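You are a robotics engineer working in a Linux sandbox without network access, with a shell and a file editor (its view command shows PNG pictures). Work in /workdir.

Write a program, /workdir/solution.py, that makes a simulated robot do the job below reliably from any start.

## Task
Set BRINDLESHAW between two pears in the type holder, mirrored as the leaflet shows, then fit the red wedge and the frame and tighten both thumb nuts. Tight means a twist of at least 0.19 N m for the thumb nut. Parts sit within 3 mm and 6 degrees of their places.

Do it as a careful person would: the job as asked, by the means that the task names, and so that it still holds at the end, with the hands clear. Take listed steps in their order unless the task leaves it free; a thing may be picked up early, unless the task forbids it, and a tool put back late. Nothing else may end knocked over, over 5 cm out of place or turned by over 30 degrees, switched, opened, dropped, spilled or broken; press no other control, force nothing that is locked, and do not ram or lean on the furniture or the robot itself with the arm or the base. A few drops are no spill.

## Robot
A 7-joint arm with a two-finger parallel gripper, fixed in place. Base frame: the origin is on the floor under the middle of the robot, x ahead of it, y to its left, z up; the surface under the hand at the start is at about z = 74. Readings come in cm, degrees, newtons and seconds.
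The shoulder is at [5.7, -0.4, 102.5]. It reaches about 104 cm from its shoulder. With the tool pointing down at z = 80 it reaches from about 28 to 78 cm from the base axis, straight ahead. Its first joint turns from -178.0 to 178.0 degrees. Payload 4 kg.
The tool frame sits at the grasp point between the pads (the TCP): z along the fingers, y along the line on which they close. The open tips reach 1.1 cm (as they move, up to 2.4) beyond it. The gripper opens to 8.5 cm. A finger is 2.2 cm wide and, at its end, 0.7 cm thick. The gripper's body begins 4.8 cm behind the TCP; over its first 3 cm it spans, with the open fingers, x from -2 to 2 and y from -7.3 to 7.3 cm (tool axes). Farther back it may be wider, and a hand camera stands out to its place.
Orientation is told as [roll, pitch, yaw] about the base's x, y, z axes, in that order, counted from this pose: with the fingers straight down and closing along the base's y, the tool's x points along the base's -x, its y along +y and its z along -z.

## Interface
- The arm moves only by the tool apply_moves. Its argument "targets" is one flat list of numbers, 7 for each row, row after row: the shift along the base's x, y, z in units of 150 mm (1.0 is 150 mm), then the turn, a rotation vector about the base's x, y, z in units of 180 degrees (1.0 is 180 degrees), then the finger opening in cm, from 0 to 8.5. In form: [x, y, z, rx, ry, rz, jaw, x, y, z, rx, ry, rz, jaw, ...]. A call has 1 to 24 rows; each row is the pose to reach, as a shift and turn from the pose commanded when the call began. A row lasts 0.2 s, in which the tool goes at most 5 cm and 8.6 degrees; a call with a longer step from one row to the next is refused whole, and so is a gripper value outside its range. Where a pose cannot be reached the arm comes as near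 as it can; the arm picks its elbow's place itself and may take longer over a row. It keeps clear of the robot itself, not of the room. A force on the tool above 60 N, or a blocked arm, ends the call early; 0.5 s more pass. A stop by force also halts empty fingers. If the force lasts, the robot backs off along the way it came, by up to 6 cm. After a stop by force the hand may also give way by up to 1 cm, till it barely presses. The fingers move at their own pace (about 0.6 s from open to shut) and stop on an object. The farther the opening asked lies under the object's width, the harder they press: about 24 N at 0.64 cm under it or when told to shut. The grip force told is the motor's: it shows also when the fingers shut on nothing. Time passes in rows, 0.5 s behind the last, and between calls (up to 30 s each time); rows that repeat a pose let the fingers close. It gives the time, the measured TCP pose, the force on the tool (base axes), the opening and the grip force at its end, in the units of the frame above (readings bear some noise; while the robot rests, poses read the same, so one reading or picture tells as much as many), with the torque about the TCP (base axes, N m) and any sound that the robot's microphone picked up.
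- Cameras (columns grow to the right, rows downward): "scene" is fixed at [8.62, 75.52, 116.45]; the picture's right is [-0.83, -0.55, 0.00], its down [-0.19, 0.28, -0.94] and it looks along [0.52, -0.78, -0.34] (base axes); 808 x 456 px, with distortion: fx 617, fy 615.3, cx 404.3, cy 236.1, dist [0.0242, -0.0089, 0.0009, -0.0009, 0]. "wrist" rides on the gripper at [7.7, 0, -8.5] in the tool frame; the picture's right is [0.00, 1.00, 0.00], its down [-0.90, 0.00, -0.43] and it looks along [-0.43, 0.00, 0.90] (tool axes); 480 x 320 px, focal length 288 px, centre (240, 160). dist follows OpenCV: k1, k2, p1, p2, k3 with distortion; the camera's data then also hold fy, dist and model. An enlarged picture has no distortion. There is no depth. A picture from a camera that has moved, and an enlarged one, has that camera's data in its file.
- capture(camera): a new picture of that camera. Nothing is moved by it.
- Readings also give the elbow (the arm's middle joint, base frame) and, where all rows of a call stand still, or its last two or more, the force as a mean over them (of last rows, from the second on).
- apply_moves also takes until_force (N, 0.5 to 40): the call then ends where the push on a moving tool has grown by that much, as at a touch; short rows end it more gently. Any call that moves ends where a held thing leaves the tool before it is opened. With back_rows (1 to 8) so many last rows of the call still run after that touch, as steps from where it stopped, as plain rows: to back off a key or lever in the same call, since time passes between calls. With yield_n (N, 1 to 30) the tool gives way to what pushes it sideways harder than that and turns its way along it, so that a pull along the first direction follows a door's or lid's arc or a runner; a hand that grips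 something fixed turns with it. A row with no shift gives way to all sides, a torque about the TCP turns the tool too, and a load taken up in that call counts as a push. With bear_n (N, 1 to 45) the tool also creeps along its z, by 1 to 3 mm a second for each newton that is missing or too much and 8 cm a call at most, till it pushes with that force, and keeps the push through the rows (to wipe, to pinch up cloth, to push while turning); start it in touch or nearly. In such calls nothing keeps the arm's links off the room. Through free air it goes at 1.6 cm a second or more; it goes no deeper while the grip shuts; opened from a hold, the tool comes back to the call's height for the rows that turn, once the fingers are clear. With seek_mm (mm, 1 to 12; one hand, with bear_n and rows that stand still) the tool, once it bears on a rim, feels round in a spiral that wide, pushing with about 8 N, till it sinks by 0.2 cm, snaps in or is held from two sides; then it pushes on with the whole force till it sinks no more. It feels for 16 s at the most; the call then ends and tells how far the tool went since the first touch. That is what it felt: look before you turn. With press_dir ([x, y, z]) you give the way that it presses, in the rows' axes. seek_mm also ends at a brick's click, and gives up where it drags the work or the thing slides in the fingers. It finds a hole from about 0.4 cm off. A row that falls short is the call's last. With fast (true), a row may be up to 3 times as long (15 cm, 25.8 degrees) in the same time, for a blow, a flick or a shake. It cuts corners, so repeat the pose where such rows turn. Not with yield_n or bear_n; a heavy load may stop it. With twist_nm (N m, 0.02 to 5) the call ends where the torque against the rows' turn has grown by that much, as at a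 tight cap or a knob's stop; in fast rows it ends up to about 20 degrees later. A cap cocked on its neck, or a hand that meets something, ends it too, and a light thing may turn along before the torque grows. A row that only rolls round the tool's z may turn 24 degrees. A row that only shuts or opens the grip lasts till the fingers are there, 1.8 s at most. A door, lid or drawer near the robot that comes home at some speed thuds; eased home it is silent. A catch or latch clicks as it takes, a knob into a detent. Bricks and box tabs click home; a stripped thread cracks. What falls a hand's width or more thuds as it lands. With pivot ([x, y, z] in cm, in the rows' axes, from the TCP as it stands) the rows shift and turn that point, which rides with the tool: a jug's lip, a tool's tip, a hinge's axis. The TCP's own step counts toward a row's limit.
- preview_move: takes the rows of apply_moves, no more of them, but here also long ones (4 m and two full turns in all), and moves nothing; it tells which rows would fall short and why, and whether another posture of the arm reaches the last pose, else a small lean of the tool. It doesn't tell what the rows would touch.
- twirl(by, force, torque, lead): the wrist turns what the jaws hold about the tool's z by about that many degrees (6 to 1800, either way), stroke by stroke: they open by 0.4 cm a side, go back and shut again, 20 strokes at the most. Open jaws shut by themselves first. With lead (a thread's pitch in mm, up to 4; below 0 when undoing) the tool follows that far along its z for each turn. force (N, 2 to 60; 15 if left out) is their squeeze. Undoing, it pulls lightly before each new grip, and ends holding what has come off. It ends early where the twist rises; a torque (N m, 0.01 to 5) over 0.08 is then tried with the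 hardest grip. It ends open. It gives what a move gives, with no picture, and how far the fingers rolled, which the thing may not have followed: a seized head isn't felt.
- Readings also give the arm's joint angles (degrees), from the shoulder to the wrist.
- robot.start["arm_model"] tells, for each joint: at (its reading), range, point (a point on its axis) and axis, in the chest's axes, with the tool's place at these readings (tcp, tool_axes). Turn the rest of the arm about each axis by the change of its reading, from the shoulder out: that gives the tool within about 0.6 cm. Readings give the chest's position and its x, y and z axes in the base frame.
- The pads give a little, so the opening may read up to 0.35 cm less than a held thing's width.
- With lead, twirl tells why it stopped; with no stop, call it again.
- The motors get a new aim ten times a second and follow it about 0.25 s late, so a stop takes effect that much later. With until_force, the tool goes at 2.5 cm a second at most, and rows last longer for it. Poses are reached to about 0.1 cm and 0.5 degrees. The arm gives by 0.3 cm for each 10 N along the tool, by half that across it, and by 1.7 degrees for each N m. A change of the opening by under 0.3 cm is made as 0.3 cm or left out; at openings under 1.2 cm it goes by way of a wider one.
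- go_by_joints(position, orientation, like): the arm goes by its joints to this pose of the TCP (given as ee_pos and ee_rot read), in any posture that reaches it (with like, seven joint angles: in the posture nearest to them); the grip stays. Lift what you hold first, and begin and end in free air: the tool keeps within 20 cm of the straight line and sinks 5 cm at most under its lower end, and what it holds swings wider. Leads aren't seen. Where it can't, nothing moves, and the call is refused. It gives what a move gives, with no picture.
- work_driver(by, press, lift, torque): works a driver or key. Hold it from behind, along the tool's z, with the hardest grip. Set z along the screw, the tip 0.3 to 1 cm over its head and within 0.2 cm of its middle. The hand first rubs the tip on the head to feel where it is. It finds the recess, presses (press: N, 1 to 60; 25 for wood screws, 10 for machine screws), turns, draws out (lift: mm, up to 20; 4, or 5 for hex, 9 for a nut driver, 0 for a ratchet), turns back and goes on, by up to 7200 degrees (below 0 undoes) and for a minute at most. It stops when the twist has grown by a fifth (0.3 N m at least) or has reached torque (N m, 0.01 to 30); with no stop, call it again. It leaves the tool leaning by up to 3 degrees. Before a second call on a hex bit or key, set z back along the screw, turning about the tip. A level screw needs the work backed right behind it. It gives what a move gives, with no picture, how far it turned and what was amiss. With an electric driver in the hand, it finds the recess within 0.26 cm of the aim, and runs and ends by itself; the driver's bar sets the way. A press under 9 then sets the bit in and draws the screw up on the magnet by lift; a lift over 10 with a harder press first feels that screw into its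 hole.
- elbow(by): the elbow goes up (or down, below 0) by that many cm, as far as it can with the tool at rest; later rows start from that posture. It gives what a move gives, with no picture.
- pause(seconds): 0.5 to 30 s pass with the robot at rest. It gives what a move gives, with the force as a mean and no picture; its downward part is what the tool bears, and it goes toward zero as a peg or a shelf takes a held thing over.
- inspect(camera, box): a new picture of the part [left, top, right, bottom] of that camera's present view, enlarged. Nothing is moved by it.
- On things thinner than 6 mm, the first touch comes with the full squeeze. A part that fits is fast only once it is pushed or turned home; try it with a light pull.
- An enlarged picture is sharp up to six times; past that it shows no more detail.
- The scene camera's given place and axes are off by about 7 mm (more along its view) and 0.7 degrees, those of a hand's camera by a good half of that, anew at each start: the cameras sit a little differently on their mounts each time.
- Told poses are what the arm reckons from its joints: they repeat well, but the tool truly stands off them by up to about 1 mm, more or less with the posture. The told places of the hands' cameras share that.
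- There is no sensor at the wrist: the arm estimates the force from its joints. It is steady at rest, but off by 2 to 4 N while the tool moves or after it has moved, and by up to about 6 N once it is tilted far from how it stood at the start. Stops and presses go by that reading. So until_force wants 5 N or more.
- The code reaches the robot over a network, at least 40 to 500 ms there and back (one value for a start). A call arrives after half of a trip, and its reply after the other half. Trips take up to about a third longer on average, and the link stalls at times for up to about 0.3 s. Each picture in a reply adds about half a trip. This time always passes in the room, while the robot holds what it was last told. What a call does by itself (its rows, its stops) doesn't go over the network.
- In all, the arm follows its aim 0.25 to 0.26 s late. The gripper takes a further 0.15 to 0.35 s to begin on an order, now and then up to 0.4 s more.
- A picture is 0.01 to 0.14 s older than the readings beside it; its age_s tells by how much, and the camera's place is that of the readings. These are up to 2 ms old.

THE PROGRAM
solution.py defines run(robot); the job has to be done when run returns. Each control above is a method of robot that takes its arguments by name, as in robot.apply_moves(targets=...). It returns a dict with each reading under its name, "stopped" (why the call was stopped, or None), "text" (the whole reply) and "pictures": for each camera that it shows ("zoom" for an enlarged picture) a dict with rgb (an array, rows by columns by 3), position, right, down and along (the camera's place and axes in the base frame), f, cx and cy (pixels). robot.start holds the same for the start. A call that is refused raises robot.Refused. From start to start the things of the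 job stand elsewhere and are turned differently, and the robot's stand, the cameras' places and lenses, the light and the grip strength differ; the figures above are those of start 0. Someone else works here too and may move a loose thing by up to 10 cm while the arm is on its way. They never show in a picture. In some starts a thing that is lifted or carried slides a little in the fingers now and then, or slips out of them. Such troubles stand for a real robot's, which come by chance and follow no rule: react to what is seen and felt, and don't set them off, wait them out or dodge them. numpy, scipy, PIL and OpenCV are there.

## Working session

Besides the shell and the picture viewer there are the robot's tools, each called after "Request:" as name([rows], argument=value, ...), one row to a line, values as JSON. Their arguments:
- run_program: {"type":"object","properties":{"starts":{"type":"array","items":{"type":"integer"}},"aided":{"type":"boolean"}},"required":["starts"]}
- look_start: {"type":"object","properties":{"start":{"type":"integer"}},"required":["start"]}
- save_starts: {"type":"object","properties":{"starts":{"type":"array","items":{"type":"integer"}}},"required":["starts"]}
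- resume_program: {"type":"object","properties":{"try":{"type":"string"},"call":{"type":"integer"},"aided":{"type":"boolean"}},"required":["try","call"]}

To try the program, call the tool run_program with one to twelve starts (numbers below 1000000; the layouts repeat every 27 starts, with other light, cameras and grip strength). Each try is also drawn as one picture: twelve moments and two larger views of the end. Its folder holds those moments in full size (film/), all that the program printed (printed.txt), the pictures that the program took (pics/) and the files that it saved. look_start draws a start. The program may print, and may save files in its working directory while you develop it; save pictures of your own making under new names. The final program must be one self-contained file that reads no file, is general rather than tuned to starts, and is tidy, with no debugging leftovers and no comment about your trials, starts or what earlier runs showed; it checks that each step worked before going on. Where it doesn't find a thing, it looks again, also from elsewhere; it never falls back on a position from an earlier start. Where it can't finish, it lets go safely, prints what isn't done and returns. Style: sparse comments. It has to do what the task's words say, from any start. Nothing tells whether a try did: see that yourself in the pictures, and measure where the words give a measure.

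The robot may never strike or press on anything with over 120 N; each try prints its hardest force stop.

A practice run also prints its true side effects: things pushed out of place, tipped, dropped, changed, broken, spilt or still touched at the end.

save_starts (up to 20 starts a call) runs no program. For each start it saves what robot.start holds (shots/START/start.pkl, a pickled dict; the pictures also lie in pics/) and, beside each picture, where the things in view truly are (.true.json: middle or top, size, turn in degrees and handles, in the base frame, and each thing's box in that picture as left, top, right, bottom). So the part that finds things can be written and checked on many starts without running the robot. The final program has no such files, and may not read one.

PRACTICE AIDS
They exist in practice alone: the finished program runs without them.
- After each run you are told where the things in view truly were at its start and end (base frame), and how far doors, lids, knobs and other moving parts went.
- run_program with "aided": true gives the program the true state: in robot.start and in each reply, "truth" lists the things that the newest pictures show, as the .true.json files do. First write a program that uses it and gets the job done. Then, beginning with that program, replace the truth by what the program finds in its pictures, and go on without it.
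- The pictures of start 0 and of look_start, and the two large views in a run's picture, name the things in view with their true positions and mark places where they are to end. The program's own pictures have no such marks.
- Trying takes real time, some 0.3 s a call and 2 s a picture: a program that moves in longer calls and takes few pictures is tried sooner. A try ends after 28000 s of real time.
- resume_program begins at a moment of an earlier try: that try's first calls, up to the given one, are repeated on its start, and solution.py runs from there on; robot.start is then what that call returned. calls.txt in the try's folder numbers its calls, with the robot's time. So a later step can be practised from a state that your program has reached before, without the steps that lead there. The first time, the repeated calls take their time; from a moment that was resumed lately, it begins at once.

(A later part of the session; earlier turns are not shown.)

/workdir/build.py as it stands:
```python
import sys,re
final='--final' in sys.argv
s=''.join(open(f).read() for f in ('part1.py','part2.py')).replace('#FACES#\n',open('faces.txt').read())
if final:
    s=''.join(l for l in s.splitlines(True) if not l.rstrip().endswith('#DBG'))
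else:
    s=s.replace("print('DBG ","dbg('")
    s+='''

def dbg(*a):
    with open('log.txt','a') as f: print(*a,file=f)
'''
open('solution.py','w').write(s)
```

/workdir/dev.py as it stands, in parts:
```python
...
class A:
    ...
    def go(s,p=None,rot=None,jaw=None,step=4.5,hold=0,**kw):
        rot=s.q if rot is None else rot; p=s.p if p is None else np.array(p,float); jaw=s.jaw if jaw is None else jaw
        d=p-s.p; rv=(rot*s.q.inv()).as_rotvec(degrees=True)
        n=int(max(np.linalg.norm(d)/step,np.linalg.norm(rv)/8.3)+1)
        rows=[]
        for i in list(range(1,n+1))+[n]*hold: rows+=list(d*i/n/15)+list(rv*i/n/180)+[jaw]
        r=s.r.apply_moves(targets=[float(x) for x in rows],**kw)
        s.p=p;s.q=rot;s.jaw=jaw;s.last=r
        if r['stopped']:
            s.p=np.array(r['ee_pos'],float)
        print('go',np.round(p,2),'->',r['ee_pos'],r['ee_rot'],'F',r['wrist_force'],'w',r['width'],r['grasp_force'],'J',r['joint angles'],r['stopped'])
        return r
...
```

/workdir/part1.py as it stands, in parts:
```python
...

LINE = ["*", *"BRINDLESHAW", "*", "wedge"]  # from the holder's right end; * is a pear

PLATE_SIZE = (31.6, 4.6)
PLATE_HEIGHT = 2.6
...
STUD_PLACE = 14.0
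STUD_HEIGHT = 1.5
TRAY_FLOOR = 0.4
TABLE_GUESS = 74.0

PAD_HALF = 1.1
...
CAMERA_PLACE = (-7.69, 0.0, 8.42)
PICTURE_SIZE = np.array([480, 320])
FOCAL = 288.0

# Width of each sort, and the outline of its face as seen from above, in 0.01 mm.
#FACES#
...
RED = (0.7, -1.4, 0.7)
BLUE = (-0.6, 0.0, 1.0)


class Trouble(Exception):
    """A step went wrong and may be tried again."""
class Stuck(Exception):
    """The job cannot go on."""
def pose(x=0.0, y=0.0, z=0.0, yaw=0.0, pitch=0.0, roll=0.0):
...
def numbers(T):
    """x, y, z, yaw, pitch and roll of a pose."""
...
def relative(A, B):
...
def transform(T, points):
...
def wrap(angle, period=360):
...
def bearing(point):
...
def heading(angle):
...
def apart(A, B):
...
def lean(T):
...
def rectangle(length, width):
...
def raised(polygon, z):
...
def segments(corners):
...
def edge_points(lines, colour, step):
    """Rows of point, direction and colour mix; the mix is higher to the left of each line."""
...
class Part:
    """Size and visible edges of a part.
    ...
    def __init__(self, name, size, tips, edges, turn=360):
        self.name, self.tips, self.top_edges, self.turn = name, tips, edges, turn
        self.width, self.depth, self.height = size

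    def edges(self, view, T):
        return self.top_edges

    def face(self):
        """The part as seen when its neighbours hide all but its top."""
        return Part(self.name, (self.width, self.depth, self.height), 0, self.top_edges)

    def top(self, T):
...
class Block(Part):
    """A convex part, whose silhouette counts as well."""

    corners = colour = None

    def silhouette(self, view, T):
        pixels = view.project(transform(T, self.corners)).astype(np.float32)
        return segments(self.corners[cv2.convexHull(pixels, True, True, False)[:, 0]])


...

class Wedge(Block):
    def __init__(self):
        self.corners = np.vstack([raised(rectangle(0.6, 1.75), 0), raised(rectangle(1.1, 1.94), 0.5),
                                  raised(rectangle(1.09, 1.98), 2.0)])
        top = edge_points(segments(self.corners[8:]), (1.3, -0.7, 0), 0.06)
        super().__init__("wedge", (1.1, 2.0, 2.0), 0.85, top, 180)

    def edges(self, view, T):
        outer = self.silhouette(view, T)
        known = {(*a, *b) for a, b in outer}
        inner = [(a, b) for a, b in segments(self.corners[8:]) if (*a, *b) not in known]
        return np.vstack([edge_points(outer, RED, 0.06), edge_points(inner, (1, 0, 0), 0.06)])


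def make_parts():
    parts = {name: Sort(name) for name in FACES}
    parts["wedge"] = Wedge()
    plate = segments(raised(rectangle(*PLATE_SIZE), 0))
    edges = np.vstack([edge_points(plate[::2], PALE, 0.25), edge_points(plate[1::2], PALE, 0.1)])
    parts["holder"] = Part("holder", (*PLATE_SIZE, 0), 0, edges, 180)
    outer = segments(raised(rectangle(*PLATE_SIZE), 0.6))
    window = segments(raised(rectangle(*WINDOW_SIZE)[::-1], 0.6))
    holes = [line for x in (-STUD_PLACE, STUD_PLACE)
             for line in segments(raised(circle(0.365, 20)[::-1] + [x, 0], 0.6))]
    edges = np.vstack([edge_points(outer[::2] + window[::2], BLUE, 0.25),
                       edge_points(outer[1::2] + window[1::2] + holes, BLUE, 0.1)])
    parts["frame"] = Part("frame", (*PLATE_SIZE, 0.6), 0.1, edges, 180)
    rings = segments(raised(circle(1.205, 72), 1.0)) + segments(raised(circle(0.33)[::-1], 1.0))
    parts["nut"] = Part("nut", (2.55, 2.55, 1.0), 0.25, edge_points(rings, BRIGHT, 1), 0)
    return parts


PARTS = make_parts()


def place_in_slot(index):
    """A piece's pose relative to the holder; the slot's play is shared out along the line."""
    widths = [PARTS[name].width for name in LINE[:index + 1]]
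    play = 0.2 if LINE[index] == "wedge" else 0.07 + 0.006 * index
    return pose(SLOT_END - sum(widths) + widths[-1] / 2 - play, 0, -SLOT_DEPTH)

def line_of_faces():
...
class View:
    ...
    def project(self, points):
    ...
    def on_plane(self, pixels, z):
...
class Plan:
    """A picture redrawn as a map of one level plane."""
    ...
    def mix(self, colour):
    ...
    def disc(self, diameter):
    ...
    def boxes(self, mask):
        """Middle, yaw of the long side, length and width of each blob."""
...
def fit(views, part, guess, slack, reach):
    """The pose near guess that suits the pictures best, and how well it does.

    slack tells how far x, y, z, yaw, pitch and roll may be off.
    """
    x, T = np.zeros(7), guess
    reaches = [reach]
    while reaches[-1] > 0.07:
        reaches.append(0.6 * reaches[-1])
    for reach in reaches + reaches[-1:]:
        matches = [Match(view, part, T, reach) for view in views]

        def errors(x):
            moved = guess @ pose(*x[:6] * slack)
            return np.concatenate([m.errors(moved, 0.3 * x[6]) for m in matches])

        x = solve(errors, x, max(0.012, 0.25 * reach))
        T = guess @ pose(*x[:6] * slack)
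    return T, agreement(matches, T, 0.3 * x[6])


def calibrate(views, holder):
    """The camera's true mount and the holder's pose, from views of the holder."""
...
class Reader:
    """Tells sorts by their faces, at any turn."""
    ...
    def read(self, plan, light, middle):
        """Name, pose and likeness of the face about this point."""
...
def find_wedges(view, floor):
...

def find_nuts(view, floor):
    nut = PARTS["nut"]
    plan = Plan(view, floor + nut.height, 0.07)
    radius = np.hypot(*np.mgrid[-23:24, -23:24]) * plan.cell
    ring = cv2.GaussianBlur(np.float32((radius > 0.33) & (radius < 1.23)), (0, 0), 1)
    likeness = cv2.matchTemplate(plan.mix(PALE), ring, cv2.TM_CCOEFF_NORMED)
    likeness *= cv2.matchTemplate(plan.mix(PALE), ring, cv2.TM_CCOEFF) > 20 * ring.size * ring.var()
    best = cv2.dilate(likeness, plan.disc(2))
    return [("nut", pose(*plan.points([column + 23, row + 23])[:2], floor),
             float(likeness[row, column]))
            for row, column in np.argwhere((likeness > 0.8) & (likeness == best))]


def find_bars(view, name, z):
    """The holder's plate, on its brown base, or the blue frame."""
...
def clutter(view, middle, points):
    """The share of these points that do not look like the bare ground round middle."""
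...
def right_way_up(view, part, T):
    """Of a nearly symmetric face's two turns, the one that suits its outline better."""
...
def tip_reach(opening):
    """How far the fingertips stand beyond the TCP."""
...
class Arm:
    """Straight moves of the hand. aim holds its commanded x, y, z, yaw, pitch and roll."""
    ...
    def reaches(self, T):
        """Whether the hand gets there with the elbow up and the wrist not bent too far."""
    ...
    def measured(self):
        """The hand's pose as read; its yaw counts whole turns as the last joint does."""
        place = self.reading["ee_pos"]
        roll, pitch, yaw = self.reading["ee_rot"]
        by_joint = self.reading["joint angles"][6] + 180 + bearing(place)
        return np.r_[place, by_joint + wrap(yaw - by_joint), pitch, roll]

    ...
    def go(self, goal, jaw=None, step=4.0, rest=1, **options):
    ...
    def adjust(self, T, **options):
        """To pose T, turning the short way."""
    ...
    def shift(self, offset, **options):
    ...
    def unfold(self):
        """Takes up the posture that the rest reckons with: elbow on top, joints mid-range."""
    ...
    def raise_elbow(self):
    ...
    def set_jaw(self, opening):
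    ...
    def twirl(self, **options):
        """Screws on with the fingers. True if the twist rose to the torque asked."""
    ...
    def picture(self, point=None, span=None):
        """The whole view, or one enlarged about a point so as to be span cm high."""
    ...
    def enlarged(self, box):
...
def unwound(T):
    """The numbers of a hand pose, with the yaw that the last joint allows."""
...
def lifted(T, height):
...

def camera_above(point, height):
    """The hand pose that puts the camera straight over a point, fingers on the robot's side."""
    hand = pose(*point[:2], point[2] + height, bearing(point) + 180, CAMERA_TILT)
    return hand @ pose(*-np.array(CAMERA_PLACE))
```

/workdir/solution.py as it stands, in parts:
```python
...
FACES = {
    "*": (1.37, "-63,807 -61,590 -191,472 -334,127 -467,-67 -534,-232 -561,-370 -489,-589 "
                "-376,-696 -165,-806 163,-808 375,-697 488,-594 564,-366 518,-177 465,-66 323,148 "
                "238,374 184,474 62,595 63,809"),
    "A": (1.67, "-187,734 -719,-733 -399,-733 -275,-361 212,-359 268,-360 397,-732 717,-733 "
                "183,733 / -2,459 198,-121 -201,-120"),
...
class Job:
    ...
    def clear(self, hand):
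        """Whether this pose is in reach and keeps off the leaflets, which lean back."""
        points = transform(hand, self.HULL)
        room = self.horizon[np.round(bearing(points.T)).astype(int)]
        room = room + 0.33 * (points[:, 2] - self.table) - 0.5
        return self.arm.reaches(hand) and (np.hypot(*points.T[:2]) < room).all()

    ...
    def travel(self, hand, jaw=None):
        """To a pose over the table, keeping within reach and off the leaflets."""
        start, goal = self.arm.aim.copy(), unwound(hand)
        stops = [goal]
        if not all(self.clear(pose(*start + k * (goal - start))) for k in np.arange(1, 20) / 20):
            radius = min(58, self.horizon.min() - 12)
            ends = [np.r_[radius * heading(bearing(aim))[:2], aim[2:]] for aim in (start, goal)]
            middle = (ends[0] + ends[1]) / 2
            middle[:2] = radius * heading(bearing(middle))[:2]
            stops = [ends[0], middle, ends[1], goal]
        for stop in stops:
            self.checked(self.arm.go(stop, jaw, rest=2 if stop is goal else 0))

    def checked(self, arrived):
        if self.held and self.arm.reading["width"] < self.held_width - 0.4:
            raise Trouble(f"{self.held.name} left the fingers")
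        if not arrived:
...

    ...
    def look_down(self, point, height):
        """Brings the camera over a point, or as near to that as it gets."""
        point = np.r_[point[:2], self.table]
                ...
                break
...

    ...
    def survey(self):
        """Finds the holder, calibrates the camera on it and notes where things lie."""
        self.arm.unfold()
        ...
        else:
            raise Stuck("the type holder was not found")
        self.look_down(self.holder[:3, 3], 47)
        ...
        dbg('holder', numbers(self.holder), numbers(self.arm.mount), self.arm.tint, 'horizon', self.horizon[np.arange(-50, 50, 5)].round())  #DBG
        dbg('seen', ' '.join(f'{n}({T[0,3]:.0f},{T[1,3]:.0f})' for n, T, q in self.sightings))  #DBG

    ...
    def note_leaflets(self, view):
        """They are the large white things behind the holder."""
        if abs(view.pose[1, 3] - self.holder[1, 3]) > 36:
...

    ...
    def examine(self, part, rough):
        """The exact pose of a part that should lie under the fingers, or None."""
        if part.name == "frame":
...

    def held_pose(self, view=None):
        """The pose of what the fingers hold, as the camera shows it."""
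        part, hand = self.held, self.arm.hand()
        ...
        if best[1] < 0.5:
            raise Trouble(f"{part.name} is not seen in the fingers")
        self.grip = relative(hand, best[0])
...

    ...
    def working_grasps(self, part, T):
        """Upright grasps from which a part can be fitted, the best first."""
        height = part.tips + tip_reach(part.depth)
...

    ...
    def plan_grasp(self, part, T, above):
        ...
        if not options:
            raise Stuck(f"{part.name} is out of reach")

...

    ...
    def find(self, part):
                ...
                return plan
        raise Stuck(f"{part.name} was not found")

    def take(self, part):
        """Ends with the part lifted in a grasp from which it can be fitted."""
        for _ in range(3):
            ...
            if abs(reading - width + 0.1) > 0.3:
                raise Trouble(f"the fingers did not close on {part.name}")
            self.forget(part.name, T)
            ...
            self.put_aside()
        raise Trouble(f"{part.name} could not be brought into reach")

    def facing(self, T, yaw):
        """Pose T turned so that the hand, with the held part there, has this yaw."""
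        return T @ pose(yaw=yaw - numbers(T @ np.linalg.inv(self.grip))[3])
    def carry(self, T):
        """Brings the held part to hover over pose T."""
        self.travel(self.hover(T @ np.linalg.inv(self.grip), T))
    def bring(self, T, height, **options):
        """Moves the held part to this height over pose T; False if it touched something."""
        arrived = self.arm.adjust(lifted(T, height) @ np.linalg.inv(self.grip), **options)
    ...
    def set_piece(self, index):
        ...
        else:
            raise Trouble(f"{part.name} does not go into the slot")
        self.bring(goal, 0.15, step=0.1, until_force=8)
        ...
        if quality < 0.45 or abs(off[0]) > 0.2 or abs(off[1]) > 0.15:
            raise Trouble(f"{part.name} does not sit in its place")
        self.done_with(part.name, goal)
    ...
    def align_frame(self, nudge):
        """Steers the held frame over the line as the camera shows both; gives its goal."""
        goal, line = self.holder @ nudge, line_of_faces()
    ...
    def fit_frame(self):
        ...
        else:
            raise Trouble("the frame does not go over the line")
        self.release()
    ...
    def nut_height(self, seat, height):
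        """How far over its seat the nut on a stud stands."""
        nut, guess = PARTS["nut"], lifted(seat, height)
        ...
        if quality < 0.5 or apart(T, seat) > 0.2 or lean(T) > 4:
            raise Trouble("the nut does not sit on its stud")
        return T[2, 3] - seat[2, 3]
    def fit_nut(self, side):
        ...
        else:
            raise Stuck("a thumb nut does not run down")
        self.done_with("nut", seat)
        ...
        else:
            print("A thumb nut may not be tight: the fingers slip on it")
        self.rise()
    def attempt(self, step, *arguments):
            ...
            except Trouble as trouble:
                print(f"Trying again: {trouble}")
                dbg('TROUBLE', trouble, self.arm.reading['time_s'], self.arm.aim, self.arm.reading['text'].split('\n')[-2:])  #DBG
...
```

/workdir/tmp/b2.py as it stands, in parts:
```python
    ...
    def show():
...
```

```bash
cd /workdir && python3 - <<'E'
import cv2,numpy as np,pickle
S=pickle.load(open('runs/021_start5/state.pkl','rb')); t=S['tint']; print(t)
im=cv2.imread('runs/021_start5/pics/142_zoom.png')[:,:,::-1]/t
for n,(x,y) in dict(top=(166,182),side=(149,182),tray=(300,200),trayshade=(268,118),rim=(226,130),Mside=(280,123),Tside=(332,272),Lside=(376,172),base=(100,222),table=(100,150),face=(352,262),wedge=(415,240),wedges=(397,246)).items():
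    c=im[y-1:y+2,x-1:x+2].reshape(-1,3).mean(0); print(n,c.round(),(c/c[0]).round(2))
E
grep -h "^held" runs/0[12]*_start*/log.txt | python3 -c "
import sys,re
for l in sys.stdin:
    v=[float(x) for x in re.search(r'\[(.*?)\]',l).group(1).split()]
    if 'wedge' not in l and (max(map(abs,v[:3]))>0.2 or abs(v[4])>1.5): print(l.strip())
"; grep -h "^held" runs/0[12]*_start*/log.txt | wc -l
```

```text
[0.97751713 0.99621511 1.02572405]
top [185. 156.  69.] [1.   0.84 0.37]
side [23. 16.  5.] [1.   0.7  0.21]
tray [180. 157. 113.] [1.   0.87 0.63]
trayshade [131. 105.  70.] [1.   0.81 0.53]
rim [111.  91.  59.] [1.   0.82 0.53]
Mside [98. 60. 12.] [1.   0.62 0.12]
Tside [99. 63. 14.] [1.   0.63 0.14]
Lside [107.  65.  11.] [1.   0.61 0.11]
base [98. 67. 43.] [1.   0.69 0.43]
table [63. 63. 64.] [1.   1.   1.01]
face [41. 35. 25.] [1.   0.84 0.6 ]
wedge [153.  50.  43.] [1.   0.32 0.28]
wedges [55. 10.  4.] [1.   0.19 0.07]
held I [-0.09 -0.21  0.03  0.23 -0.49  0.08] 1.0 tight 0.77 SLID 300.4
held frame [-0.04  0.    0.24 -0.1  -1.45 -0.15] 0.98 tight 0.86 SLID 555.5
held frame [ 0.02  0.02 -0.23 -0.13  1.1  -0.02] 0.93 tight 0.88  557.2
held H [ 0.13 -0.09  0.08 -0.26 -3.3   0.05] 0.99 tight 0.84 SLID 453.2
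145
```

```bash
cd /workdir && cp part1.py tmp/part1_v2.py && cp part2.py tmp/part2_v2.py && python3 - <<'E'
p=open('part1.py').read()
def rep(a,b,cnt=1):
    global p
    assert a in p, a
    p=p.replace(a,b,cnt)
rep('''BLUE = (-0.6, 0.0, 1.0)
''','''BLUE = (-0.6, 0.0, 1.0)
WARM = (1.0, 0.0, -1.0)
YELLOW = (-1.0, 2.0, -1.0)
''')
rep('''        self.width, self.depth, self.height = size

    def edges(self, view, T):
        return self.top_edges
''','''        self.width, self.depth, self.height = size

    def edges(self, view, T):
        return self.top_edges

    def held(self):
        """The part as seen between the pads."""
        return self
''')
rep('''    corners = colour = None
''','''    corners = None
''')
old=p[p.index("class Wedge(Block):"):p.index("def make_parts")]
rep(old,'''class Wedge(Block):
    """From above, its tapered foot hardly shows."""

    FOOT = raised(rectangle(0.6, 1.75), 0)

    def __init__(self, hidden_above=np.inf):
        self.corners = np.vstack([raised(rectangle(1.1, 1.94), 0.5),
                                  raised(rectangle(1.09, 1.98), 2.0)])
        self.hidden_above = hidden_above
        top = edge_points(segments(self.corners[4:]), (1.3, -0.7, 0), 0.06)
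        super().__init__("wedge", (1.1, 2.0, 2.0), 0.85, top, 180)

    def edges(self, view, T):
        outer = self.silhouette(view, T)
        known = {(*a, *b) for a, b in outer}
        inner = [(a, b) for a, b in segments(self.corners[4:]) if (*a, *b) not in known]
        edges = np.vstack([edge_points(outer, RED, 0.06), edge_points(inner, (1, 0, 0), 0.06)])
        return edges[(np.abs(edges[:, 4]) > 0.9) | (edges[:, 2] < self.hidden_above)]

    def held(self):
        return Wedge(hidden_above=self.tips)


class Fallen(Block):
    """A sort or the wedge, any way up on the bare table."""

    def __init__(self, part):
        wedge = part.name == "wedge"
        super().__init__(part.name, (part.width, part.depth, part.height), 0,
                         part.top_edges[:0] if wedge else part.top_edges)
        self.corners = np.vstack([part.corners, Wedge.FOOT]) if wedge else part.corners

    def edges(self, view, T):
        eye = relative(T, view.pose)[:3, 3]
        outline = edge_points(self.silhouette(view, T), WARM, 0.06)
        return np.vstack([outline, self.top_edges]) if eye[2] > 0.5 * np.linalg.norm(eye) else outline

    def box(self, T):
        """The corners of the box that holds it."""
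        return transform(T, np.vstack([raised(rectangle(self.width, self.depth), z)
                                       for z in (0, self.height)]))


''')
rep('''def find_nuts(view, floor):''','''def find_fallen(view, floor, colour):
    """Pose on the floor, length and width of each upturned side of this colour."""
    plan = Plan(view, floor + 1.6, 0.07)
    image = cv2.GaussianBlur(plan.mix(colour), (0, 0), 1)
    image = cv2.morphologyEx(image, cv2.MORPH_OPEN, plan.disc(0.5))
    mask = image > np.maximum(25, 0.55 * cv2.dilate(image, plan.disc(3)))
    return [(pose(*middle[:2], floor, yaw), length, width)
            for middle, yaw, length, width in plan.boxes(mask) if 1.7 < length < 3 and width > 0.6]


def resting_pose(views, model, place):
    """Which way up a fallen piece lies at a place whose yaw follows its sides."""
    results = []
    for turn in Rotation.create_group("O").as_matrix():
        T = place.copy()
        T[:3, :3] = place[:3, :3] @ turn
        T = T @ pose(z=-model.height / 2)
        T = lifted(T, place[2, 3] - model.box(T)[:, 2].min())
        T, quality = fit(views, model, T, (0.15, 0.15, 0.15, 2, 2, 2), 0.3)
        results.append(((quality - 0.4) * sum(len(model.edges(view, T)) for view in views), T))
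    print('DBG resting', [(round(s), relative(place, T)[:3, 2].round().astype(int).tolist()) for s, T in sorted(results, key=lambda r: -r[0])[:8]])  #DBG
    return max(results, key=lambda result: result[0])[1]


def find_nuts(view, floor):''')
open('part1.py','w').write(p)
E
cat > part2.py <<'E'


class Job:
    # Points on the outside of the gripper, its camera and the wrist, in the hand's axes.
    HULL = np.array([[x, side * y, z] for side in (-1, 1) for x, y, z in (
        (2, 6.8, 5), (-2, 6.8, 5), (-10.3, 2.5, 8), (3.3, 3.3, 10), (-9, 4.5, 18))])

    def __init__(self, robot):
        self.arm, self.reader = Arm(robot), Reader()
        self.table, self.holder = TABLE_GUESS, None
        self.horizon = np.full(360, 200.0)  # by bearing, how far off the leaflets' feet stand
        self.sightings = []
        self.held = self.grip = self.held_width = None
        self.blocked_grasps = []
        self.wedge_fell = False
        self.fitted = []

    # Getting about

    def clear(self, hand):
        """Whether this pose is in reach and keeps off the leaflets, which lean back."""
        points = transform(hand, self.HULL)
        room = self.horizon[np.round(bearing(points.T)).astype(int)]
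        room = room + 0.33 * (points[:, 2] - self.table) - 0.5
        return self.arm.reaches(hand) and (np.hypot(*points.T[:2]) < room).all()

    def carry_height(self):
        return self.table + PLATE_HEIGHT + 2.8

    def travel(self, hand, jaw=None):
        """To a pose over the table, keeping within reach and off the leaflets."""
        start, goal = self.arm.aim.copy(), unwound(hand)
        radius = min(58, self.horizon.min() - 12)
        upright = [np.r_[aim[:4], 0, 0] for aim in (start, goal)]
        around = [np.r_[radius * heading(bearing(aim))[:2], aim[2:]]
                  for aim in (start, (start + goal) / 2, goal)]
        for stops in ([], upright, around):
            route = [start, *stops, goal]
            if all(self.clear(pose(*a + k * (b - a)))
                   for a, b in zip(route, route[1:]) for k in np.arange(1, 20) / 20):
                break
        for stop in route[1:]:
            self.checked(self.arm.go(stop, jaw, rest=2 if stop is goal else 0))

    def holding(self):
        return self.held and self.arm.reading["width"] > self.held_width - 0.4

    def checked(self, arrived):
        if self.held and not self.holding():
            raise Trouble(f"{self.held.name} left the fingers")
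        if not arrived:
            raise Trouble(f"a move ended early ({self.arm.reading['stopped'] or 'out of reach'})")

    def rise(self):
        low = self.carry_height() + 3.5 - self.arm.aim[2]
        if low > 0:
            self.arm.shift([0, 0, low], step=2)

    # Looking

    def look_down(self, point, height):
        """Brings the camera over a point, or as near to that as it gets."""
        point = np.r_[point[:2], self.table]
        easy = np.r_[55 * heading(bearing(point))[:2], self.table]
        for share in np.linspace(0, 1, 25):
            hand = camera_above(point + share * (easy - point), height)
            if self.clear(hand):
                break
        self.travel(hand, None if self.held else 8.5)
        self.arm.raise_elbow()

    def sweep(self, radius):
        views, bearings = [], np.arange(-54, 49, 17)
        for angle in bearings if bearing(self.arm.aim) < 0 else bearings[::-1]:
            self.look_down(radius * heading(angle), 47)
            views += [self.arm.picture(), self.arm.enlarged([120, 0, 360, 160]),
                      self.arm.enlarged([120, 125, 360, 285])]
        return views

    def survey(self):
        """Finds the holder, calibrates the camera on it and notes where things lie."""
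        self.arm.unfold()
        for radius, angle in itertools.product((50, 58, 44), (-12, 14, -38)):
            self.look_down(radius * heading(angle), 47)
            view = self.arm.picture()
            shares = view.rgb / (view.rgb.mean(-1, keepdims=True) + 1e-3)
            self.arm.tint *= np.median(shares[:200], axis=(0, 1))
            if any(self.measure_holder(T)
                   for _, T, _ in find_bars(view, "holder", self.table + PLATE_HEIGHT)):
                break
        else:
            raise Stuck("the type holder was not found")
        self.look_down(self.holder[:3, 3], 47)
        views = self.sweep(61)
        for view in views[::3]:
            self.note_leaflets(view)
        for view in views:
            self.note(view)
        print('DBG holder', numbers(self.holder), numbers(self.arm.mount), self.arm.tint, 'horizon', self.horizon[np.arange(-50, 50, 5)].round())  #DBG
        print('DBG seen', ' '.join(f'{n}({T[0,3]:.0f},{T[1,3]:.0f})' for n, T, q in self.sightings))  #DBG
        import pickle; pickle.dump(dict(holder=self.holder, mount=self.arm.mount, tint=self.arm.tint, horizon=self.horizon, sightings=self.sightings, start={k: v for k, v in self.arm.robot.start.items() if k != 'pictures'}), open('state.pkl', 'wb'))  #DBG

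    def measure_holder(self, rough):
        if wrap(numbers(rough)[3] - bearing(rough[:, 3])) > 0:
            rough = rough @ pose(yaw=180)
        views = []
        stances = [(0, 0, 7), (0, 30, -7), (-90, 30, -7), (-90, 0, 7), (-180, 0, 7), (-180, 30, -7)]
        for side in (-1, 1):
            end = transform(rough, [13 * side, 0, 0])
            for yaw, pitch, aside in stances[::-side]:
                camera = pose(*end, numbers(rough)[3] + yaw, pitch - CAMERA_TILT)
                hand = hand_for(camera @ pose(0, aside * side, 18))
                if self.clear(hand):
                    self.travel(hand)
                    views.append(self.arm.picture(end, 8))
        if len(views) < 8:
            return False
        mount, holder, quality = calibrate(views, rough)
        print('DBG calibrated', len(views), quality)  #DBG
        if quality < 0.75:
            return False
        self.arm.mount, self.holder, self.table = mount, holder, holder[2, 3] - PLATE_HEIGHT
        return True

    def note_leaflets(self, view):
        """They are the large white things behind the holder."""
        if abs(view.pose[1, 3] - self.holder[1, 3]) > 36:
            return
        plan = Plan(view, self.table, 0.2)
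        low, high = plan.rgb.min(-1), plan.rgb.max(-1)
        grey = low > 0.84 * high
        white = np.uint8(grey & (low > 1.6 * np.median(low[grey])))
        white = cv2.morphologyEx(white, cv2.MORPH_OPEN, plan.disc(0.5))
        count, labels = cv2.connectedComponents(white)
        for label in range(1, count):
            points = plan.points(np.argwhere(labels == label)[:, ::-1])
            behind = transform(np.linalg.inv(self.holder), points)[:, 1].min() > 12
            if behind and np.ptp(points, axis=0).max() > 6:
                np.minimum.at(self.horizon, np.round(bearing(points.T)).astype(int),
                              np.hypot(*points.T[:2]))

    def detect(self, view, names, level=0.0):
        """Name, rough pose and likeness of the loose parts that stand this far over the table."""
        floor, found = self.table + level, []
        if set(names) & set(FACES):
            found += self.reader.find(view, floor + TRAY_FLOOR)
        if "fallen" in names:
            found += [("fallen", T, 0.5) for T, _, _ in find_fallen(view, floor, YELLOW)]
        if "wedge" in names:
            found += find_wedges(view, floor + TRAY_FLOOR)
        if "nut" in names:
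            found += find_nuts(view, floor)
        if "frame" in names:
            found += find_bars(view, "frame", floor + REST_HEIGHT)
        return [(name, T, likeness) for name, T, likeness in found
                if name in names and np.hypot(*T[:2, 3]) < self.horizon[round(bearing(T[:, 3]))]
                and not self.is_fitted(name, view, T)]

    def is_fitted(self, name, view, T):
        """Whether a sighting lies on the line of sight to a part that is in place already."""
        places = [place for other, place in self.fitted if other == name]
        return any(np.linalg.norm(view.on_plane(view.project(PARTS[name].top(place)[None]),
                                                PARTS[name].top(T)[2])[0, :2] - T[:2, 3]) < 1
                   for place in places)

    def note(self, view):
        names = [*PARTS, "fallen"] if view.focal > 1.5 * FOCAL else ["frame"]
        for sighting in self.detect(view, names):
            self.remember(*sighting)

    def remember(self, name, T, likeness=1.0):
        rivals = [s for s in self.sightings if s[0] == name and apart(s[1], T) < 1.5 and likeness < 1]
        self.forget(name, T)
        self.sightings.insert(0, max([(name, T, likeness)] + rivals, key=lambda s: s[2]))

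    def forget(self, name, T):
        self.sightings = [s for s in self.sightings if s[0] != name or apart(s[1], T) > 1.5]

    def glance(self, point):
        self.look_down(point, 40)
        self.note(self.arm.picture())
        for box in ([0, 10, 270, 190], [210, 10, 480, 190], [120, 125, 360, 285]):
            self.note(self.arm.enlarged(box))

    def candidates(self, name):
        """Where a part may lie: where it was last seen, then as ever wider searches show."""
        names = (name, "fallen") if name in FACES else (name,)
        last = next((T for seen, T, _ in self.sightings if seen == name), None)
        if last is None:
            last = self.holder
        else:
            self.forget(name, last)
            yield last
        for radius in (None, 61, 48, 72, 38):
            if radius is None:
                self.glance(last[:3, 3])
            else:
                for view in self.sweep(radius):
                    self.note(view)
            known = [s for s in self.sightings if s[0] in names]
            known.sort(key=lambda s: apart(s[1], last) + 8 * (s[0] == "fallen"))
            print('DBG candidates', name, radius, [(s[0], s[1][:2, 3].round(1).tolist()) for s in known])  #DBG
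            for seen, T, _ in known[:6]:
                self.forget(seen, T)
                yield T

    def examine(self, part, rough):
        """The exact pose of a part that should lie under the fingers, or None."""
        if part.name == "frame":
            view, found = self.arm.enlarged(FRAME_VIEW), [rough]
            slack, reach = (0.4, 0.4, 0.3, 8, 0.5, 2), 0.6
        else:
            view = self.arm.picture(part.top(rough), 5)
            level = rough[2, 3] - self.table - TRAY_FLOOR * (part.name != "nut")
            found = [T for _, T, _ in self.detect(view, [part.name], level)] + [rough]
            slack, reach = (0.4, 0.4, 0.3, 8 * bool(part.turn), 0, 0), 0.3
        for guess in found:
            turns = range(0, 180, 30) if part.name == "wedge" else (0,)
            T, quality = max((fit([view], part, guess @ pose(yaw=yaw), slack, reach) for yaw in turns),
                             key=lambda result: result[1])
            if quality > 0.65:
                if part.name in "NS" and relative(rough, T)[0, 0] < 0:
                    T = T @ pose(yaw=180)
                print('DBG examine', part.name, numbers(T), round(quality, 2))  #DBG
                return T
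        print('DBG examine failed', part.name, numbers(rough), len(found), quality)  #DBG
        return None

    def held_pose(self, view=None):
        """The pose of what the fingers hold, as the camera shows it."""
        part, hand = self.held.held(), self.arm.hand()
        if view is None and part.name == "frame":
            view = self.arm.enlarged(FRAME_VIEW)
        elif view is None:
            view = self.arm.picture(transform(hand @ self.grip, [0, 0, 0.7 * part.height]), 4.5)
        turn = bool(part.turn)
        slack = (0.05, 0.05, 0.05, 0.5 * turn, 0.3, 0.2)
        T, quality = fit([view], part, hand @ self.grip, slack, 0.2)
        best = T, quality + 0.05
        slides = itertools.product((0, -0.4, 0.4, -0.8, 0.8), (0, -0.5), (0, -15, 15))
        for x, z, pitch in slides:
            guess = hand @ pose(x, 0, z - 2, 0, pitch) @ pose(z=2) @ self.grip
            slack = (0.4, 0.1, 0.3, 1.0 * turn, 5, 0.3)
            best = max(best, fit([view], part, guess, slack, 0.3), key=lambda result: result[1])
            if best[1] > 0.8:
                break
        print('DBG held', part.name, numbers(relative(self.grip, relative(hand, best[0]))), round(best[1], 2), 'tight', round(quality, 2), 'SLID' * bool(quality + 0.05 < best[1]), self.arm.reading['time_s'])  #DBG
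        if best[1] < 0.5:
            raise Trouble(f"{part.name} is not seen in the fingers")
        self.grip = relative(hand, best[0])
        return best[0]

    # Taking and putting down

    def working_grasps(self, part, T):
        """Upright grasps from which a part can be fitted, the best first."""
        height = part.tips + tip_reach(part.depth)
        if part.name == "nut":
            out = bearing(T[:, 3]) - numbers(T)[3]
            return [T @ pose(z=height, yaw=out + yaw)
                    for yaw in (180, 150, 210, 120, 240, 90, 270, 60, 300, 30, 330)]
        if part.name == "frame":
            # Off its middle, so that the camera sees an end of the window.
            return [T @ pose(yaw=yaw) @ pose(-3.5, 0, height) for yaw in (0, 180)]
        # The pads stay behind the side that will meet the line.
        margin = 0.25 if part.name == "wedge" else 0.08
        return [T @ pose(min(0, part.width / 2 - margin - PAD_HALF), 0, height, yaw)
                for yaw in (0, 180)]

    def fetching_grasps(self, part, T):
        """Grasps and their widths for parts that are hemmed in, far off or near a leaflet."""
        out = bearing(T[:, 3]) + 180 - numbers(T)[3]
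        if part.name == "frame":
            options = []
        elif part.name == "nut":
            options = [(out + yaw, part.depth) for yaw in (0, -25, 25, -50, 50)]
        else:
            yaws = sorted((0, 90, 180, 270), key=lambda yaw: abs(wrap(yaw - out)))[:2]
            options = [(yaw, part.width if yaw % 180 else part.depth) for yaw in yaws]
        return [(T @ pose(yaw=yaw) @ pose(0.5 if pitch else PAD_HALF, 0, 0.7 * part.tips, 0, pitch)
                 @ pose(-PAD_HALF, 0, tip_reach(width)), width)
                for pitch in (CAMERA_TILT, 35, 0) for yaw, width in options]

    def hover(self, hand, T):
        return lifted(hand, max(self.carry_height() - T[2, 3], 3))

    def plan_grasp(self, part, T, above):
        """The part's pose, the hand's, the width to grip, and whether it can be fitted so."""
        if part.turn == 180 and relative(self.holder, T)[0, 0] < 0:
            T = T @ pose(yaw=180)
        options = [(hand, part.depth, True) for hand in self.working_grasps(part, T)]
        options += [(hand, width, False) for hand, width in self.fetching_grasps(part, T)]
        options = [(hand, width, working) for hand, width, working in options
                   if abs(wrap(numbers(hand)[3] - bearing(hand[:, 3]))) > 20
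                   and self.clear(hand) and self.clear(self.hover(hand, T))]
        if not options:
            raise Stuck(f"{part.name} is out of reach")

        def hindrance(option):
            hand, width, _ = option
            failures = sum(apart(hand, other) < 1 and abs(relative(hand, other)[1, 1]) > 0.95
                           for other in self.blocked_grasps)
            if part.name == "frame" or T[2, 3] > self.table + 1.2:
                return failures
            feet = transform(hand, [[x, side * (width / 2 + y), -tip_reach(width)]
                                    for side in (-1, 1) for x in np.linspace(-1.3, 1.3, 9)
                                    for y in np.linspace(0.4, 1.6, 5)])
            feet[:, 2] = T[2, 3]
            return failures + max(0.1, clutter(above, T[:3, 3], feet))

        print('DBG crowding', np.array([hindrance(o) for o in options]))  #DBG
        return T, *min(options, key=hindrance)

    def approach(self, part, rough):
        """Brings the open hand over a part; gives its grasp, or None if it does not stand there."""
        self.look_down(rough[:3, 3], 40 if part.name == "frame" else 26)
        above = self.arm.picture(part.top(rough), 40 if part.name == "frame" else 18)
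        for level in (0, PLATE_HEIGHT, PLATE_HEIGHT + 1.5):
            found = [T for _, T, _ in self.detect(above, [part.name], level)]
            if found:
                break
        else:
            print('DBG not seen from above', part.name, numbers(rough))  #DBG
            return None
        T = min(found, key=lambda T: apart(T, rough))
        if part.name in "NS":
            self.look_down(T[:3, 3], 21)
            T = right_way_up(self.arm.picture(part.top(T), 3), part, T)
        for _ in range(3):
            self.forget(part.name, T)
            T, hand, width, _ = self.plan_grasp(part, T, above)
            self.travel(self.hover(hand, T), width + 1.2)
            T = self.examine(part, T)
            if T is None:
                return None
            plan = self.plan_grasp(part, T, above)
            off = numbers(relative(hand, plan[1]))
            if np.abs(off[:3]).max() < 1.2 and np.abs(off[3:]).max() < 10:
                return plan
        return None

    def find(self, part):
        for rough in self.candidates(part.name):
            plan = None if part.name == "wedge" and self.wedge_fell else self.approach(part, rough)
            if not plan and part.name in LINE:
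                rough = self.rescue(part, rough)
                plan = rough is not None and self.approach(part, rough)
            if plan:
                return plan
        raise Stuck(f"{part.name} was not found")

    def grasp(self, part, T, hand, width):
        """Comes down from over a part, shuts the fingers on it and lifts it."""
        self.remember(part.name, T)
        self.checked(self.arm.adjust(lifted(hand, 2.4), jaw=width + 1.0, step=1.5, rest=0))
        if not self.arm.adjust(hand, step=0.5, until_force=8):
            self.blocked_grasps.append(hand)
            raise Trouble(f"the fingers met something on their way to {part.name}")
        reading = self.arm.set_jaw(width - 0.8)
        print('DBG gripped', part.name, reading, self.arm.reading['grasp_force'], self.arm.aim, self.arm.reading['wrist_force'], self.arm.reading['time_s'])  #DBG
        if abs(reading - width + 0.1) > 0.3:
            self.blocked_grasps.append(hand)
            raise Trouble(f"the fingers did not close on {part.name}")
        self.forget(part.name, T)
        self.held, self.held_width, self.grip = part, reading, relative(hand, T)
        self.checked(self.arm.adjust(self.hover(hand, T), step=1.5))

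    def take(self, part):
        """Ends with the part lifted in a grasp from which it can be fitted."""
        for _ in range(3):
            T, hand, width, working = self.find(part)
            self.grasp(part, T, hand, width)
            if working:
                return
            self.put_aside()
        raise Trouble(f"{part.name} could not be brought into reach")

    def facing(self, T, yaw):
        """Pose T turned so that the hand, with the held part there, has this yaw."""
        return T @ pose(yaw=yaw - numbers(T @ np.linalg.inv(self.grip))[3])

    def carry(self, T):
        """Brings the held part to hover over pose T."""
        self.travel(self.hover(T @ np.linalg.inv(self.grip), T))

    def bring(self, T, height, **options):
        """Moves the held part to this height over pose T; False if it touched something."""
        arrived = self.arm.adjust(lifted(T, height) @ np.linalg.inv(self.grip), **options)
        self.checked(True)
        print('DBG  bring', round(height, 2), arrived, numbers(relative(T, pose(*self.arm.measured()) @ self.grip)), self.arm.reading['wrist_force'])  #DBG
        return arrived

    def height_over(self, T):
        return (pose(*self.arm.measured()) @ self.grip)[2, 3] - T[2, 3]

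    def release(self):
        self.remember(self.held.name, self.arm.hand() @ self.grip)
        self.held = None
        self.arm.set_jaw(self.held_width + 1.0)

    def put_aside(self):
        """Stands the held part on the free table in front of the holder; gives that place."""
        spots = [transform(self.holder, [x, -11.5, -PLATE_HEIGHT]) for x in (0, 7, -7, 13, -13)]
        spot = max(spots, key=lambda spot: min(
            [6] + [np.linalg.norm(spot[:2] - T[:2, 3]) for _, T, _ in self.sightings]))
        if self.held.name == "frame":
            goals = [self.holder @ pose(0, -11.5, -PLATE_HEIGHT)]
        else:
            yaws = (270, 90) if lean(self.grip) > 45 else (180, 225, 135, 270, 90)
            goals = [self.facing(pose(*spot), bearing(spot) + yaw) for yaw in yaws]
        goal = max(goals, key=lambda T: self.clear(T @ np.linalg.inv(self.grip)))
        self.carry(goal)
        if self.held.top_edges is not None:
            with contextlib.suppress(Trouble):
                self.held_pose()
        if self.bring(goal, 1.0, step=0.5, rest=0, until_force=7):
            self.bring(goal, -0.8, step=0.15, until_force=5)
        self.release()
        self.rise()
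        return goal

    # Pieces that have fallen over

    def locate_fallen(self, part, rough):
        """An overhead view of a fallen piece near this place, its pose there and its size."""
        for _ in range(3):
            self.look_down(rough[:3, 3], 26)
            above = self.arm.picture(rough[:3, 3], 18)
            found = find_fallen(above, self.table, RED if part.name == "wedge" else YELLOW)
            if not found:
                return None
            T, length, width = min(found, key=lambda f: apart(f[0], rough))
            print('DBG fallen', numbers(T), length, width)  #DBG
            if apart(T, rough) < 1.5:
                return above, T, (length, width)
            rough = T
        return None

    def rescue(self, part, rough):
        """Stands a fallen piece up on the free table; gives its place, or None if none is there."""
        found = self.locate_fallen(part, rough)
        if found is None:
            return None
        place = self.fetch_fallen(part.name, *found)
        model = Fallen(part)
        for _ in range(4):
            found = self.locate_fallen(part, place)
            if found is None:
                return place
            self.forget(part.name, place)
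            place, views = found[1], []
            for yaw in sorted(range(0, 360, 90), key=lambda yaw: unwound(place @ pose(yaw=yaw))[3]):
                self.travel(place @ pose(yaw=yaw) @ pose(0, 0, 1, 0, -15) @ pose(z=8), 4)
                views.append(self.arm.picture(transform(place, [0, 0, 1]), 5))
            T = resting_pose(views, model, place)
            if lean(T) < 45:
                self.wedge_fell &= part.name != "wedge"
                return T
            place = self.tumble(model, T, place)
        raise Trouble(f"{part.name} could not be stood up")

    def fetch_fallen(self, name, above, T, size):
        """Brings a piece to the free table, feeling for the level on which it lies."""
        lump = Part(name, (*size, 2.0), 0.2, None)
        T, hand, width, _ = self.plan_grasp(lump, T, above)
        self.remember(name, T)
        self.travel(self.hover(hand, T), width + 1.4)
        if not self.arm.adjust(hand, step=0.4, until_force=7):
            self.arm.shift([0, 0, 0.3])
        reading = self.arm.set_jaw(max(0, width - 1.2))
        print('DBG fetch fallen', reading, self.arm.reading['grasp_force'], self.arm.aim)  #DBG
        if abs(reading - width) > 0.7:
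            self.blocked_grasps.append(hand)
            raise Trouble(f"the fingers did not close on the fallen {name}")
        self.forget(name, T)
        self.held, self.held_width, self.grip = lump, reading, relative(hand, T)
        self.rise()
        return self.put_aside()

    def tumble(self, model, T, place):
        """Sets a piece down again a quarter turn nearer to upright."""
        corners = model.box(T)
        middle = pose(*corners.mean(0)[:2], self.table, numbers(place)[3])
        # Its top has to point along -x, the side that comes up.
        base = min((middle @ pose(yaw=yaw) for yaw in range(0, 360, 90)),
                   key=lambda B: B[:3, 0] @ T[:3, 2] + 0.1 * B[:3, 0] @ heading(bearing(T[:, 3])))
        length, width, height = np.ptp(transform(np.linalg.inv(base), corners), axis=0)
        hand = base @ pose(length / 2 - 2.4, 0, 0.12, 0, -20) @ pose(PAD_HALF, 0, tip_reach(width))
        self.travel(self.hover(hand, base), width + 1.2)
        turned = base @ pose(length / 2, 0, height / 2, 0, -90)
        self.grasp(Part(model.name, (height, width, length), 0, None), turned, hand, width)
        return self.put_aside()

    # The steps

    def place(self, index):
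        return self.holder @ place_in_slot(index)

    def done_with(self, name, T):
        self.forget(name, T)
        self.fitted.append((name, T))

    def offset_in_slot(self, index):
        """How far a piece in view is from its place, or None if it does not sit there."""
        part, goal = PARTS[LINE[index]], self.place(index)
        view = self.arm.picture(part.top(goal), 4.5)
        T, quality = fit([view], part.face(), goal, (0.3, 0.1, 0, 3, 0, 0), 0.3)
        off = numbers(relative(goal, T))
        print('DBG set', part.name, off, round(quality, 2))  #DBG
        return off if quality > 0.45 and abs(off[0]) < 0.2 and abs(off[1]) < 0.15 else None

    def set_piece(self, index):
        part = PARTS[LINE[index]]
        self.take(part)
        self.carry(self.place(index) @ pose(-4, -8))
        for aside in (0, 0.08, -0.08, 0.16, -0.16):
            goal = self.place(index) @ pose(y=aside)
            self.carry(goal @ pose(x=-4))
            self.held_pose()
            beside = goal @ pose(x=-abs(aside) if part.name == "wedge" else -0.3)
            self.checked(self.bring(beside, 2.9, step=1.5))
            if self.bring(beside, 1.0, step=0.8, until_force=8):
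                self.bring(beside, 0.15, step=0.2, until_force=12)
            if self.height_over(goal) < 0.4:
                break
            print('DBG BLOCKED')  #DBG
            self.rise()
        else:
            raise Trouble(f"{part.name} does not go into the slot")
        self.bring(goal, 0.15, step=0.1, until_force=8)
        self.bring(goal, -0.5, step=0.1, until_force=7)
        self.release()
        self.arm.shift([0, 0, 3], step=1)
        off = self.offset_in_slot(index)
        if off is None:
            raise Trouble(f"{part.name} does not sit in its place")
        self.done_with(part.name, self.place(index))
        if part.name != "wedge":
            self.holder = self.holder @ pose(y=0.4 * off[1])

    def review_line(self):
        """Strikes pieces off the line's end until one is found to sit in its place."""
        while 0 < len(self.fitted) < len(LINE):
            name, place = self.fitted[-1]
            self.travel(self.hover(place @ pose(z=3.3), place), 4)
            if self.offset_in_slot(len(self.fitted) - 1) is not None:
                break
            self.remember(*self.fitted.pop())

    def align_frame(self, nudge):
        """Steers the held frame over the line as the camera shows both; gives its goal."""
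        goal, line = self.holder @ nudge, line_of_faces()
        for _ in range(4):
            self.checked(self.bring(goal, 2.0, step=0.3))
            view = self.arm.enlarged([6, 0, 474, 312])
            T, quality = fit([view], line, self.holder, (0.1, 0.1, 0, 0, 0, 0), 0.15)
            print('DBG line', numbers(relative(self.holder, T)), quality)  #DBG
            if quality > 0.5:
                goal = self.holder @ pose(y=relative(self.holder, T)[1, 3]) @ nudge
            off = numbers(relative(goal, self.held_pose(view)))
            print('DBG frame off', off)  #DBG
            if (np.abs(off[[0, 1, 3, 4]]) < [0.04, 0.02, 0.1, 0.5]).all():
                break
        return goal

    def fit_frame(self):
        frame = PARTS["frame"]
        self.take(frame)
        self.carry(self.holder)
        self.held_pose()
        for x, y, yaw in ((0, 0, 0), (0.04, 0, 0), (0, 0.03, 0), (0, -0.03, 0), (0, 0, 0.15),
                          (0, 0, -0.15), (-0.06, 0, 0), (0.08, 0, 0), (0, 0.06, 0), (0, -0.06, 0)):
            goal = self.align_frame(pose(0.03 + x, y, 0, yaw))
            self.bring(goal, -0.4, step=0.15, until_force=7)
            if self.height_over(goal) < 0.2:
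                break
            print('DBG frame blocked')  #DBG
            self.checked(self.arm.shift([0, 0, 2.4 - self.height_over(goal)], step=0.5))
            self.held_pose()
        else:
            raise Trouble("the frame does not go over the line")
        self.release()
        self.rise()
        self.look_down(self.holder[:3, 3], 30)
        T, quality = fit([self.arm.picture()], frame, self.holder, (0.3, 0.3, 0.3, 1, 1, 0), 0.3)
        print('DBG frame sits', numbers(relative(self.holder, T)), quality)  #DBG
        if quality < 0.5 or np.abs(relative(self.holder, T)[:3, 3]).max() > 0.4:
            raise Trouble("the frame does not sit in its place")
        self.done_with("frame", self.holder)

    def nut_height(self, seat, height):
        """How far over its seat the nut on a stud stands."""
        nut, guess = PARTS["nut"], lifted(seat, height)
        T, quality = fit([self.arm.picture(nut.top(guess), 5)], nut, guess,
                         (0.04, 0.04, 0.5, 0, 1, 1), 0.4)
        print('DBG nut', numbers(relative(seat, T)), round(quality, 2))  #DBG
        if quality < 0.5 or apart(T, seat) > 0.2 or lean(T) > 4:
            raise Trouble("the nut does not sit on its stud")
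        return T[2, 3] - seat[2, 3]

    def fit_nut(self, side):
        nut = PARTS["nut"]
        seat = self.holder @ pose(side * STUD_PLACE, 0, PARTS["frame"].height)
        self.take(nut)
        goal = self.facing(seat, bearing(seat[:, 3]) + 290)
        self.carry(lifted(goal, 1))
        self.held_pose()
        self.checked(self.bring(goal, 1.4, step=0.5))
        self.bring(goal, 0.2, step=0.15, until_force=6)
        height = self.height_over(goal)
        for k in range(1, 4):
            self.bring(goal @ pose(yaw=-70 * k), height - 0.1 - 0.02 * k, rest=0)
        self.release()

        def turn(height, **options):
            level = seat[2, 3] + height + 0.2 + tip_reach(nut.width)
            self.arm.go(np.r_[seat[:2, 3], level, self.arm.aim[3], 0, 0])
            return self.arm.twirl(**options)

        height = self.nut_height(seat, height)
        for _ in range(7):
            stopped = turn(height, by=1080, force=15, torque=0.15, lead=1.0)
            height = self.nut_height(seat, height - 0.1)
            if stopped and height < 0.15:
                break
        else:
            raise Stuck("a thumb nut does not run down")
        for _ in range(3):
            if turn(0, by=120, force=60, torque=0.4) or turn(0, by=90, force=60, torque=0.22):
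                break
        else:
            print("A thumb nut may not be tight: the fingers slip on it")
        self.done_with("nut", seat)
        self.rise()

    def next_step(self):
        done = len(self.fitted)
        if self.holder is None or not (self.sightings or self.fitted):
            self.survey()
        elif done < len(LINE):
            self.set_piece(done)
        elif done == len(LINE):
            self.fit_frame()
        else:
            self.fit_nut(1 if done == len(LINE) + 1 else -1)

    def let_go(self):
        """Ends with empty fingers, clear of the work."""
        if self.holding():
            self.rise()
            self.put_aside()
        elif self.held:
            self.wedge_fell |= self.held.name == "wedge"
            self.remember(self.held.name, pose(*self.arm.aim[:2], self.table))
            self.held = None
        else:
            self.arm.set_jaw(self.arm.reading["width"] + 1)
        self.rise()

    def run(self):
        troubles, unsettled = collections.Counter(), False
        while len(self.fitted) < len(ORDER):
            try:
                if unsettled:
                    self.let_go()
                    self.review_line()
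                    unsettled = False
                self.next_step()
            except (Trouble, self.arm.robot.Refused) as trouble:
                print(f"Trying again: {trouble}")
                print('DBG TROUBLE', trouble, self.arm.reading['time_s'], self.arm.aim, self.arm.reading['joint angles'])  #DBG
                troubles[len(self.fitted)] += 1
                unsettled = True
                if troubles[len(self.fitted)] > 7:
                    raise Stuck(f"{ORDER[len(self.fitted)]} failed eight times") from trouble


def run(robot):
    np.set_printoptions(precision=2, suppress=True, linewidth=200)  #DBG
    job = Job(robot)
    try:
        job.run()
        print("Done: the line is set and wedged, the frame is on and both nuts are tightened.")
    except Stuck as reason:
        with contextlib.suppress(Trouble, robot.Refused):
            job.let_go()
        print(f"Stopped: {reason}. Not fitted: {', '.join(ORDER[len(job.fitted):])}.")
    with contextlib.suppress(robot.Refused):
        job.arm.shift([0, 0, max(0, job.table + 22 - job.arm.aim[2])])
E
python3 - <<'E'
p=open('/workdir/part1.py').read()
def rep(a,b,cnt=1):
    global p
    assert a in p, a
    p=p.replace(a,b,cnt)
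rep('import cv2\n','import collections\nimport contextlib\nimport itertools\n\nimport cv2\n')
rep('''* is a pear
''','''* is a pear
ORDER = [*LINE, "frame", "nut", "nut"]
''')
rep('''TRAY_FLOOR = 0.4
''','''TRAY_FLOOR = 0.4
REST_HEIGHT = 1.4
''')
rep('STUD_HEIGHT = 1.5\n','')
rep('''FOCAL = 288.0
''','''FOCAL = 288.0
FRAME_VIEW = (100, 0, 380, 187)
''')
old=p[p.index('def camera_above'):]
rep(old,'''def hand_for(camera):
    """The hand pose for a camera that looks down the z axis of this pose."""
    return camera @ pose(pitch=CAMERA_TILT) @ pose(*-np.array(CAMERA_PLACE))


def camera_above(point, height):
    """The hand pose that puts the camera straight over a point, fingers on the robot's side."""
    return hand_for(pose(*point[:2], point[2] + height, bearing(point) + 180))
''')
open('/workdir/part1.py','w').write(p)
E
python3 build.py && python3 -c "import solution" && grep -n -E " 7[0-9]\.[0-9] s| 8[0-9]\.[0-9] s" runs/021_start5/calls.txt | tr '\n' ';'
```

```text
57:57 71.7 s apply_moves;58:58 72.6 s elbow;59:59 72.7 s capture;60:60 72.8 s inspect;61:61 73.0 s inspect;62:62 78.7 s apply_moves;63:63 80.1 s elbow;64:64 80.2 s inspect;65:65 85.0 s apply_moves;66:66 86.0 s apply_moves;67:67 86.1 s inspect;68:68 87.2 s apply_moves;69:69 89.1 s apply_moves;
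```

```bash
cd /workdir && cat > tmp/body_drop.py <<'E'
def inject(job, plan):
    carry = job.carry
    def dropping(T):
        k = len(job.fitted)
        if k in plan and job.held.top_edges is not None and lean(job.grip) < 5:
            x, y, z, yaw, pitch, roll = plan.pop(k)
            p = transform(job.holder, [x, y, 0])
            job.travel(pose(p[0], p[1], 85, bearing(p) + yaw))
            job.arm.go(np.r_[p[:2], 85, job.arm.aim[3], pitch, roll])
            job.arm.go(np.r_[p[:2], z, job.arm.aim[3:]])
            dbg('INJECT', job.held.name, job.arm.aim)
            job.arm.set_jaw(6); job.arm.shift([0, 0, 5]); job.arm.set_jaw(0.0); job.arm.set_jaw(0.0)
            job.checked(True)
        carry(T)
    job.carry = dropping

def body(job):
    inject(job, {0: (5, -10, 79, 270, 70, 0), 1: (-2, 0, 82, 270, 60, 0), 2: (0, 6, 82, 200, 40, 30), 3: (-5, -9, 79, 90, 60, 0),
                 4: (-27, -4, 81, 230, 50, 0), 5: (-6, -4.5, 82, 300, 50, 0)})
    ORDER[6:] = []
    job.run()
E
python3 resume.py 021_start5 tmp/body_drop.py
```

```text
(no output)
```

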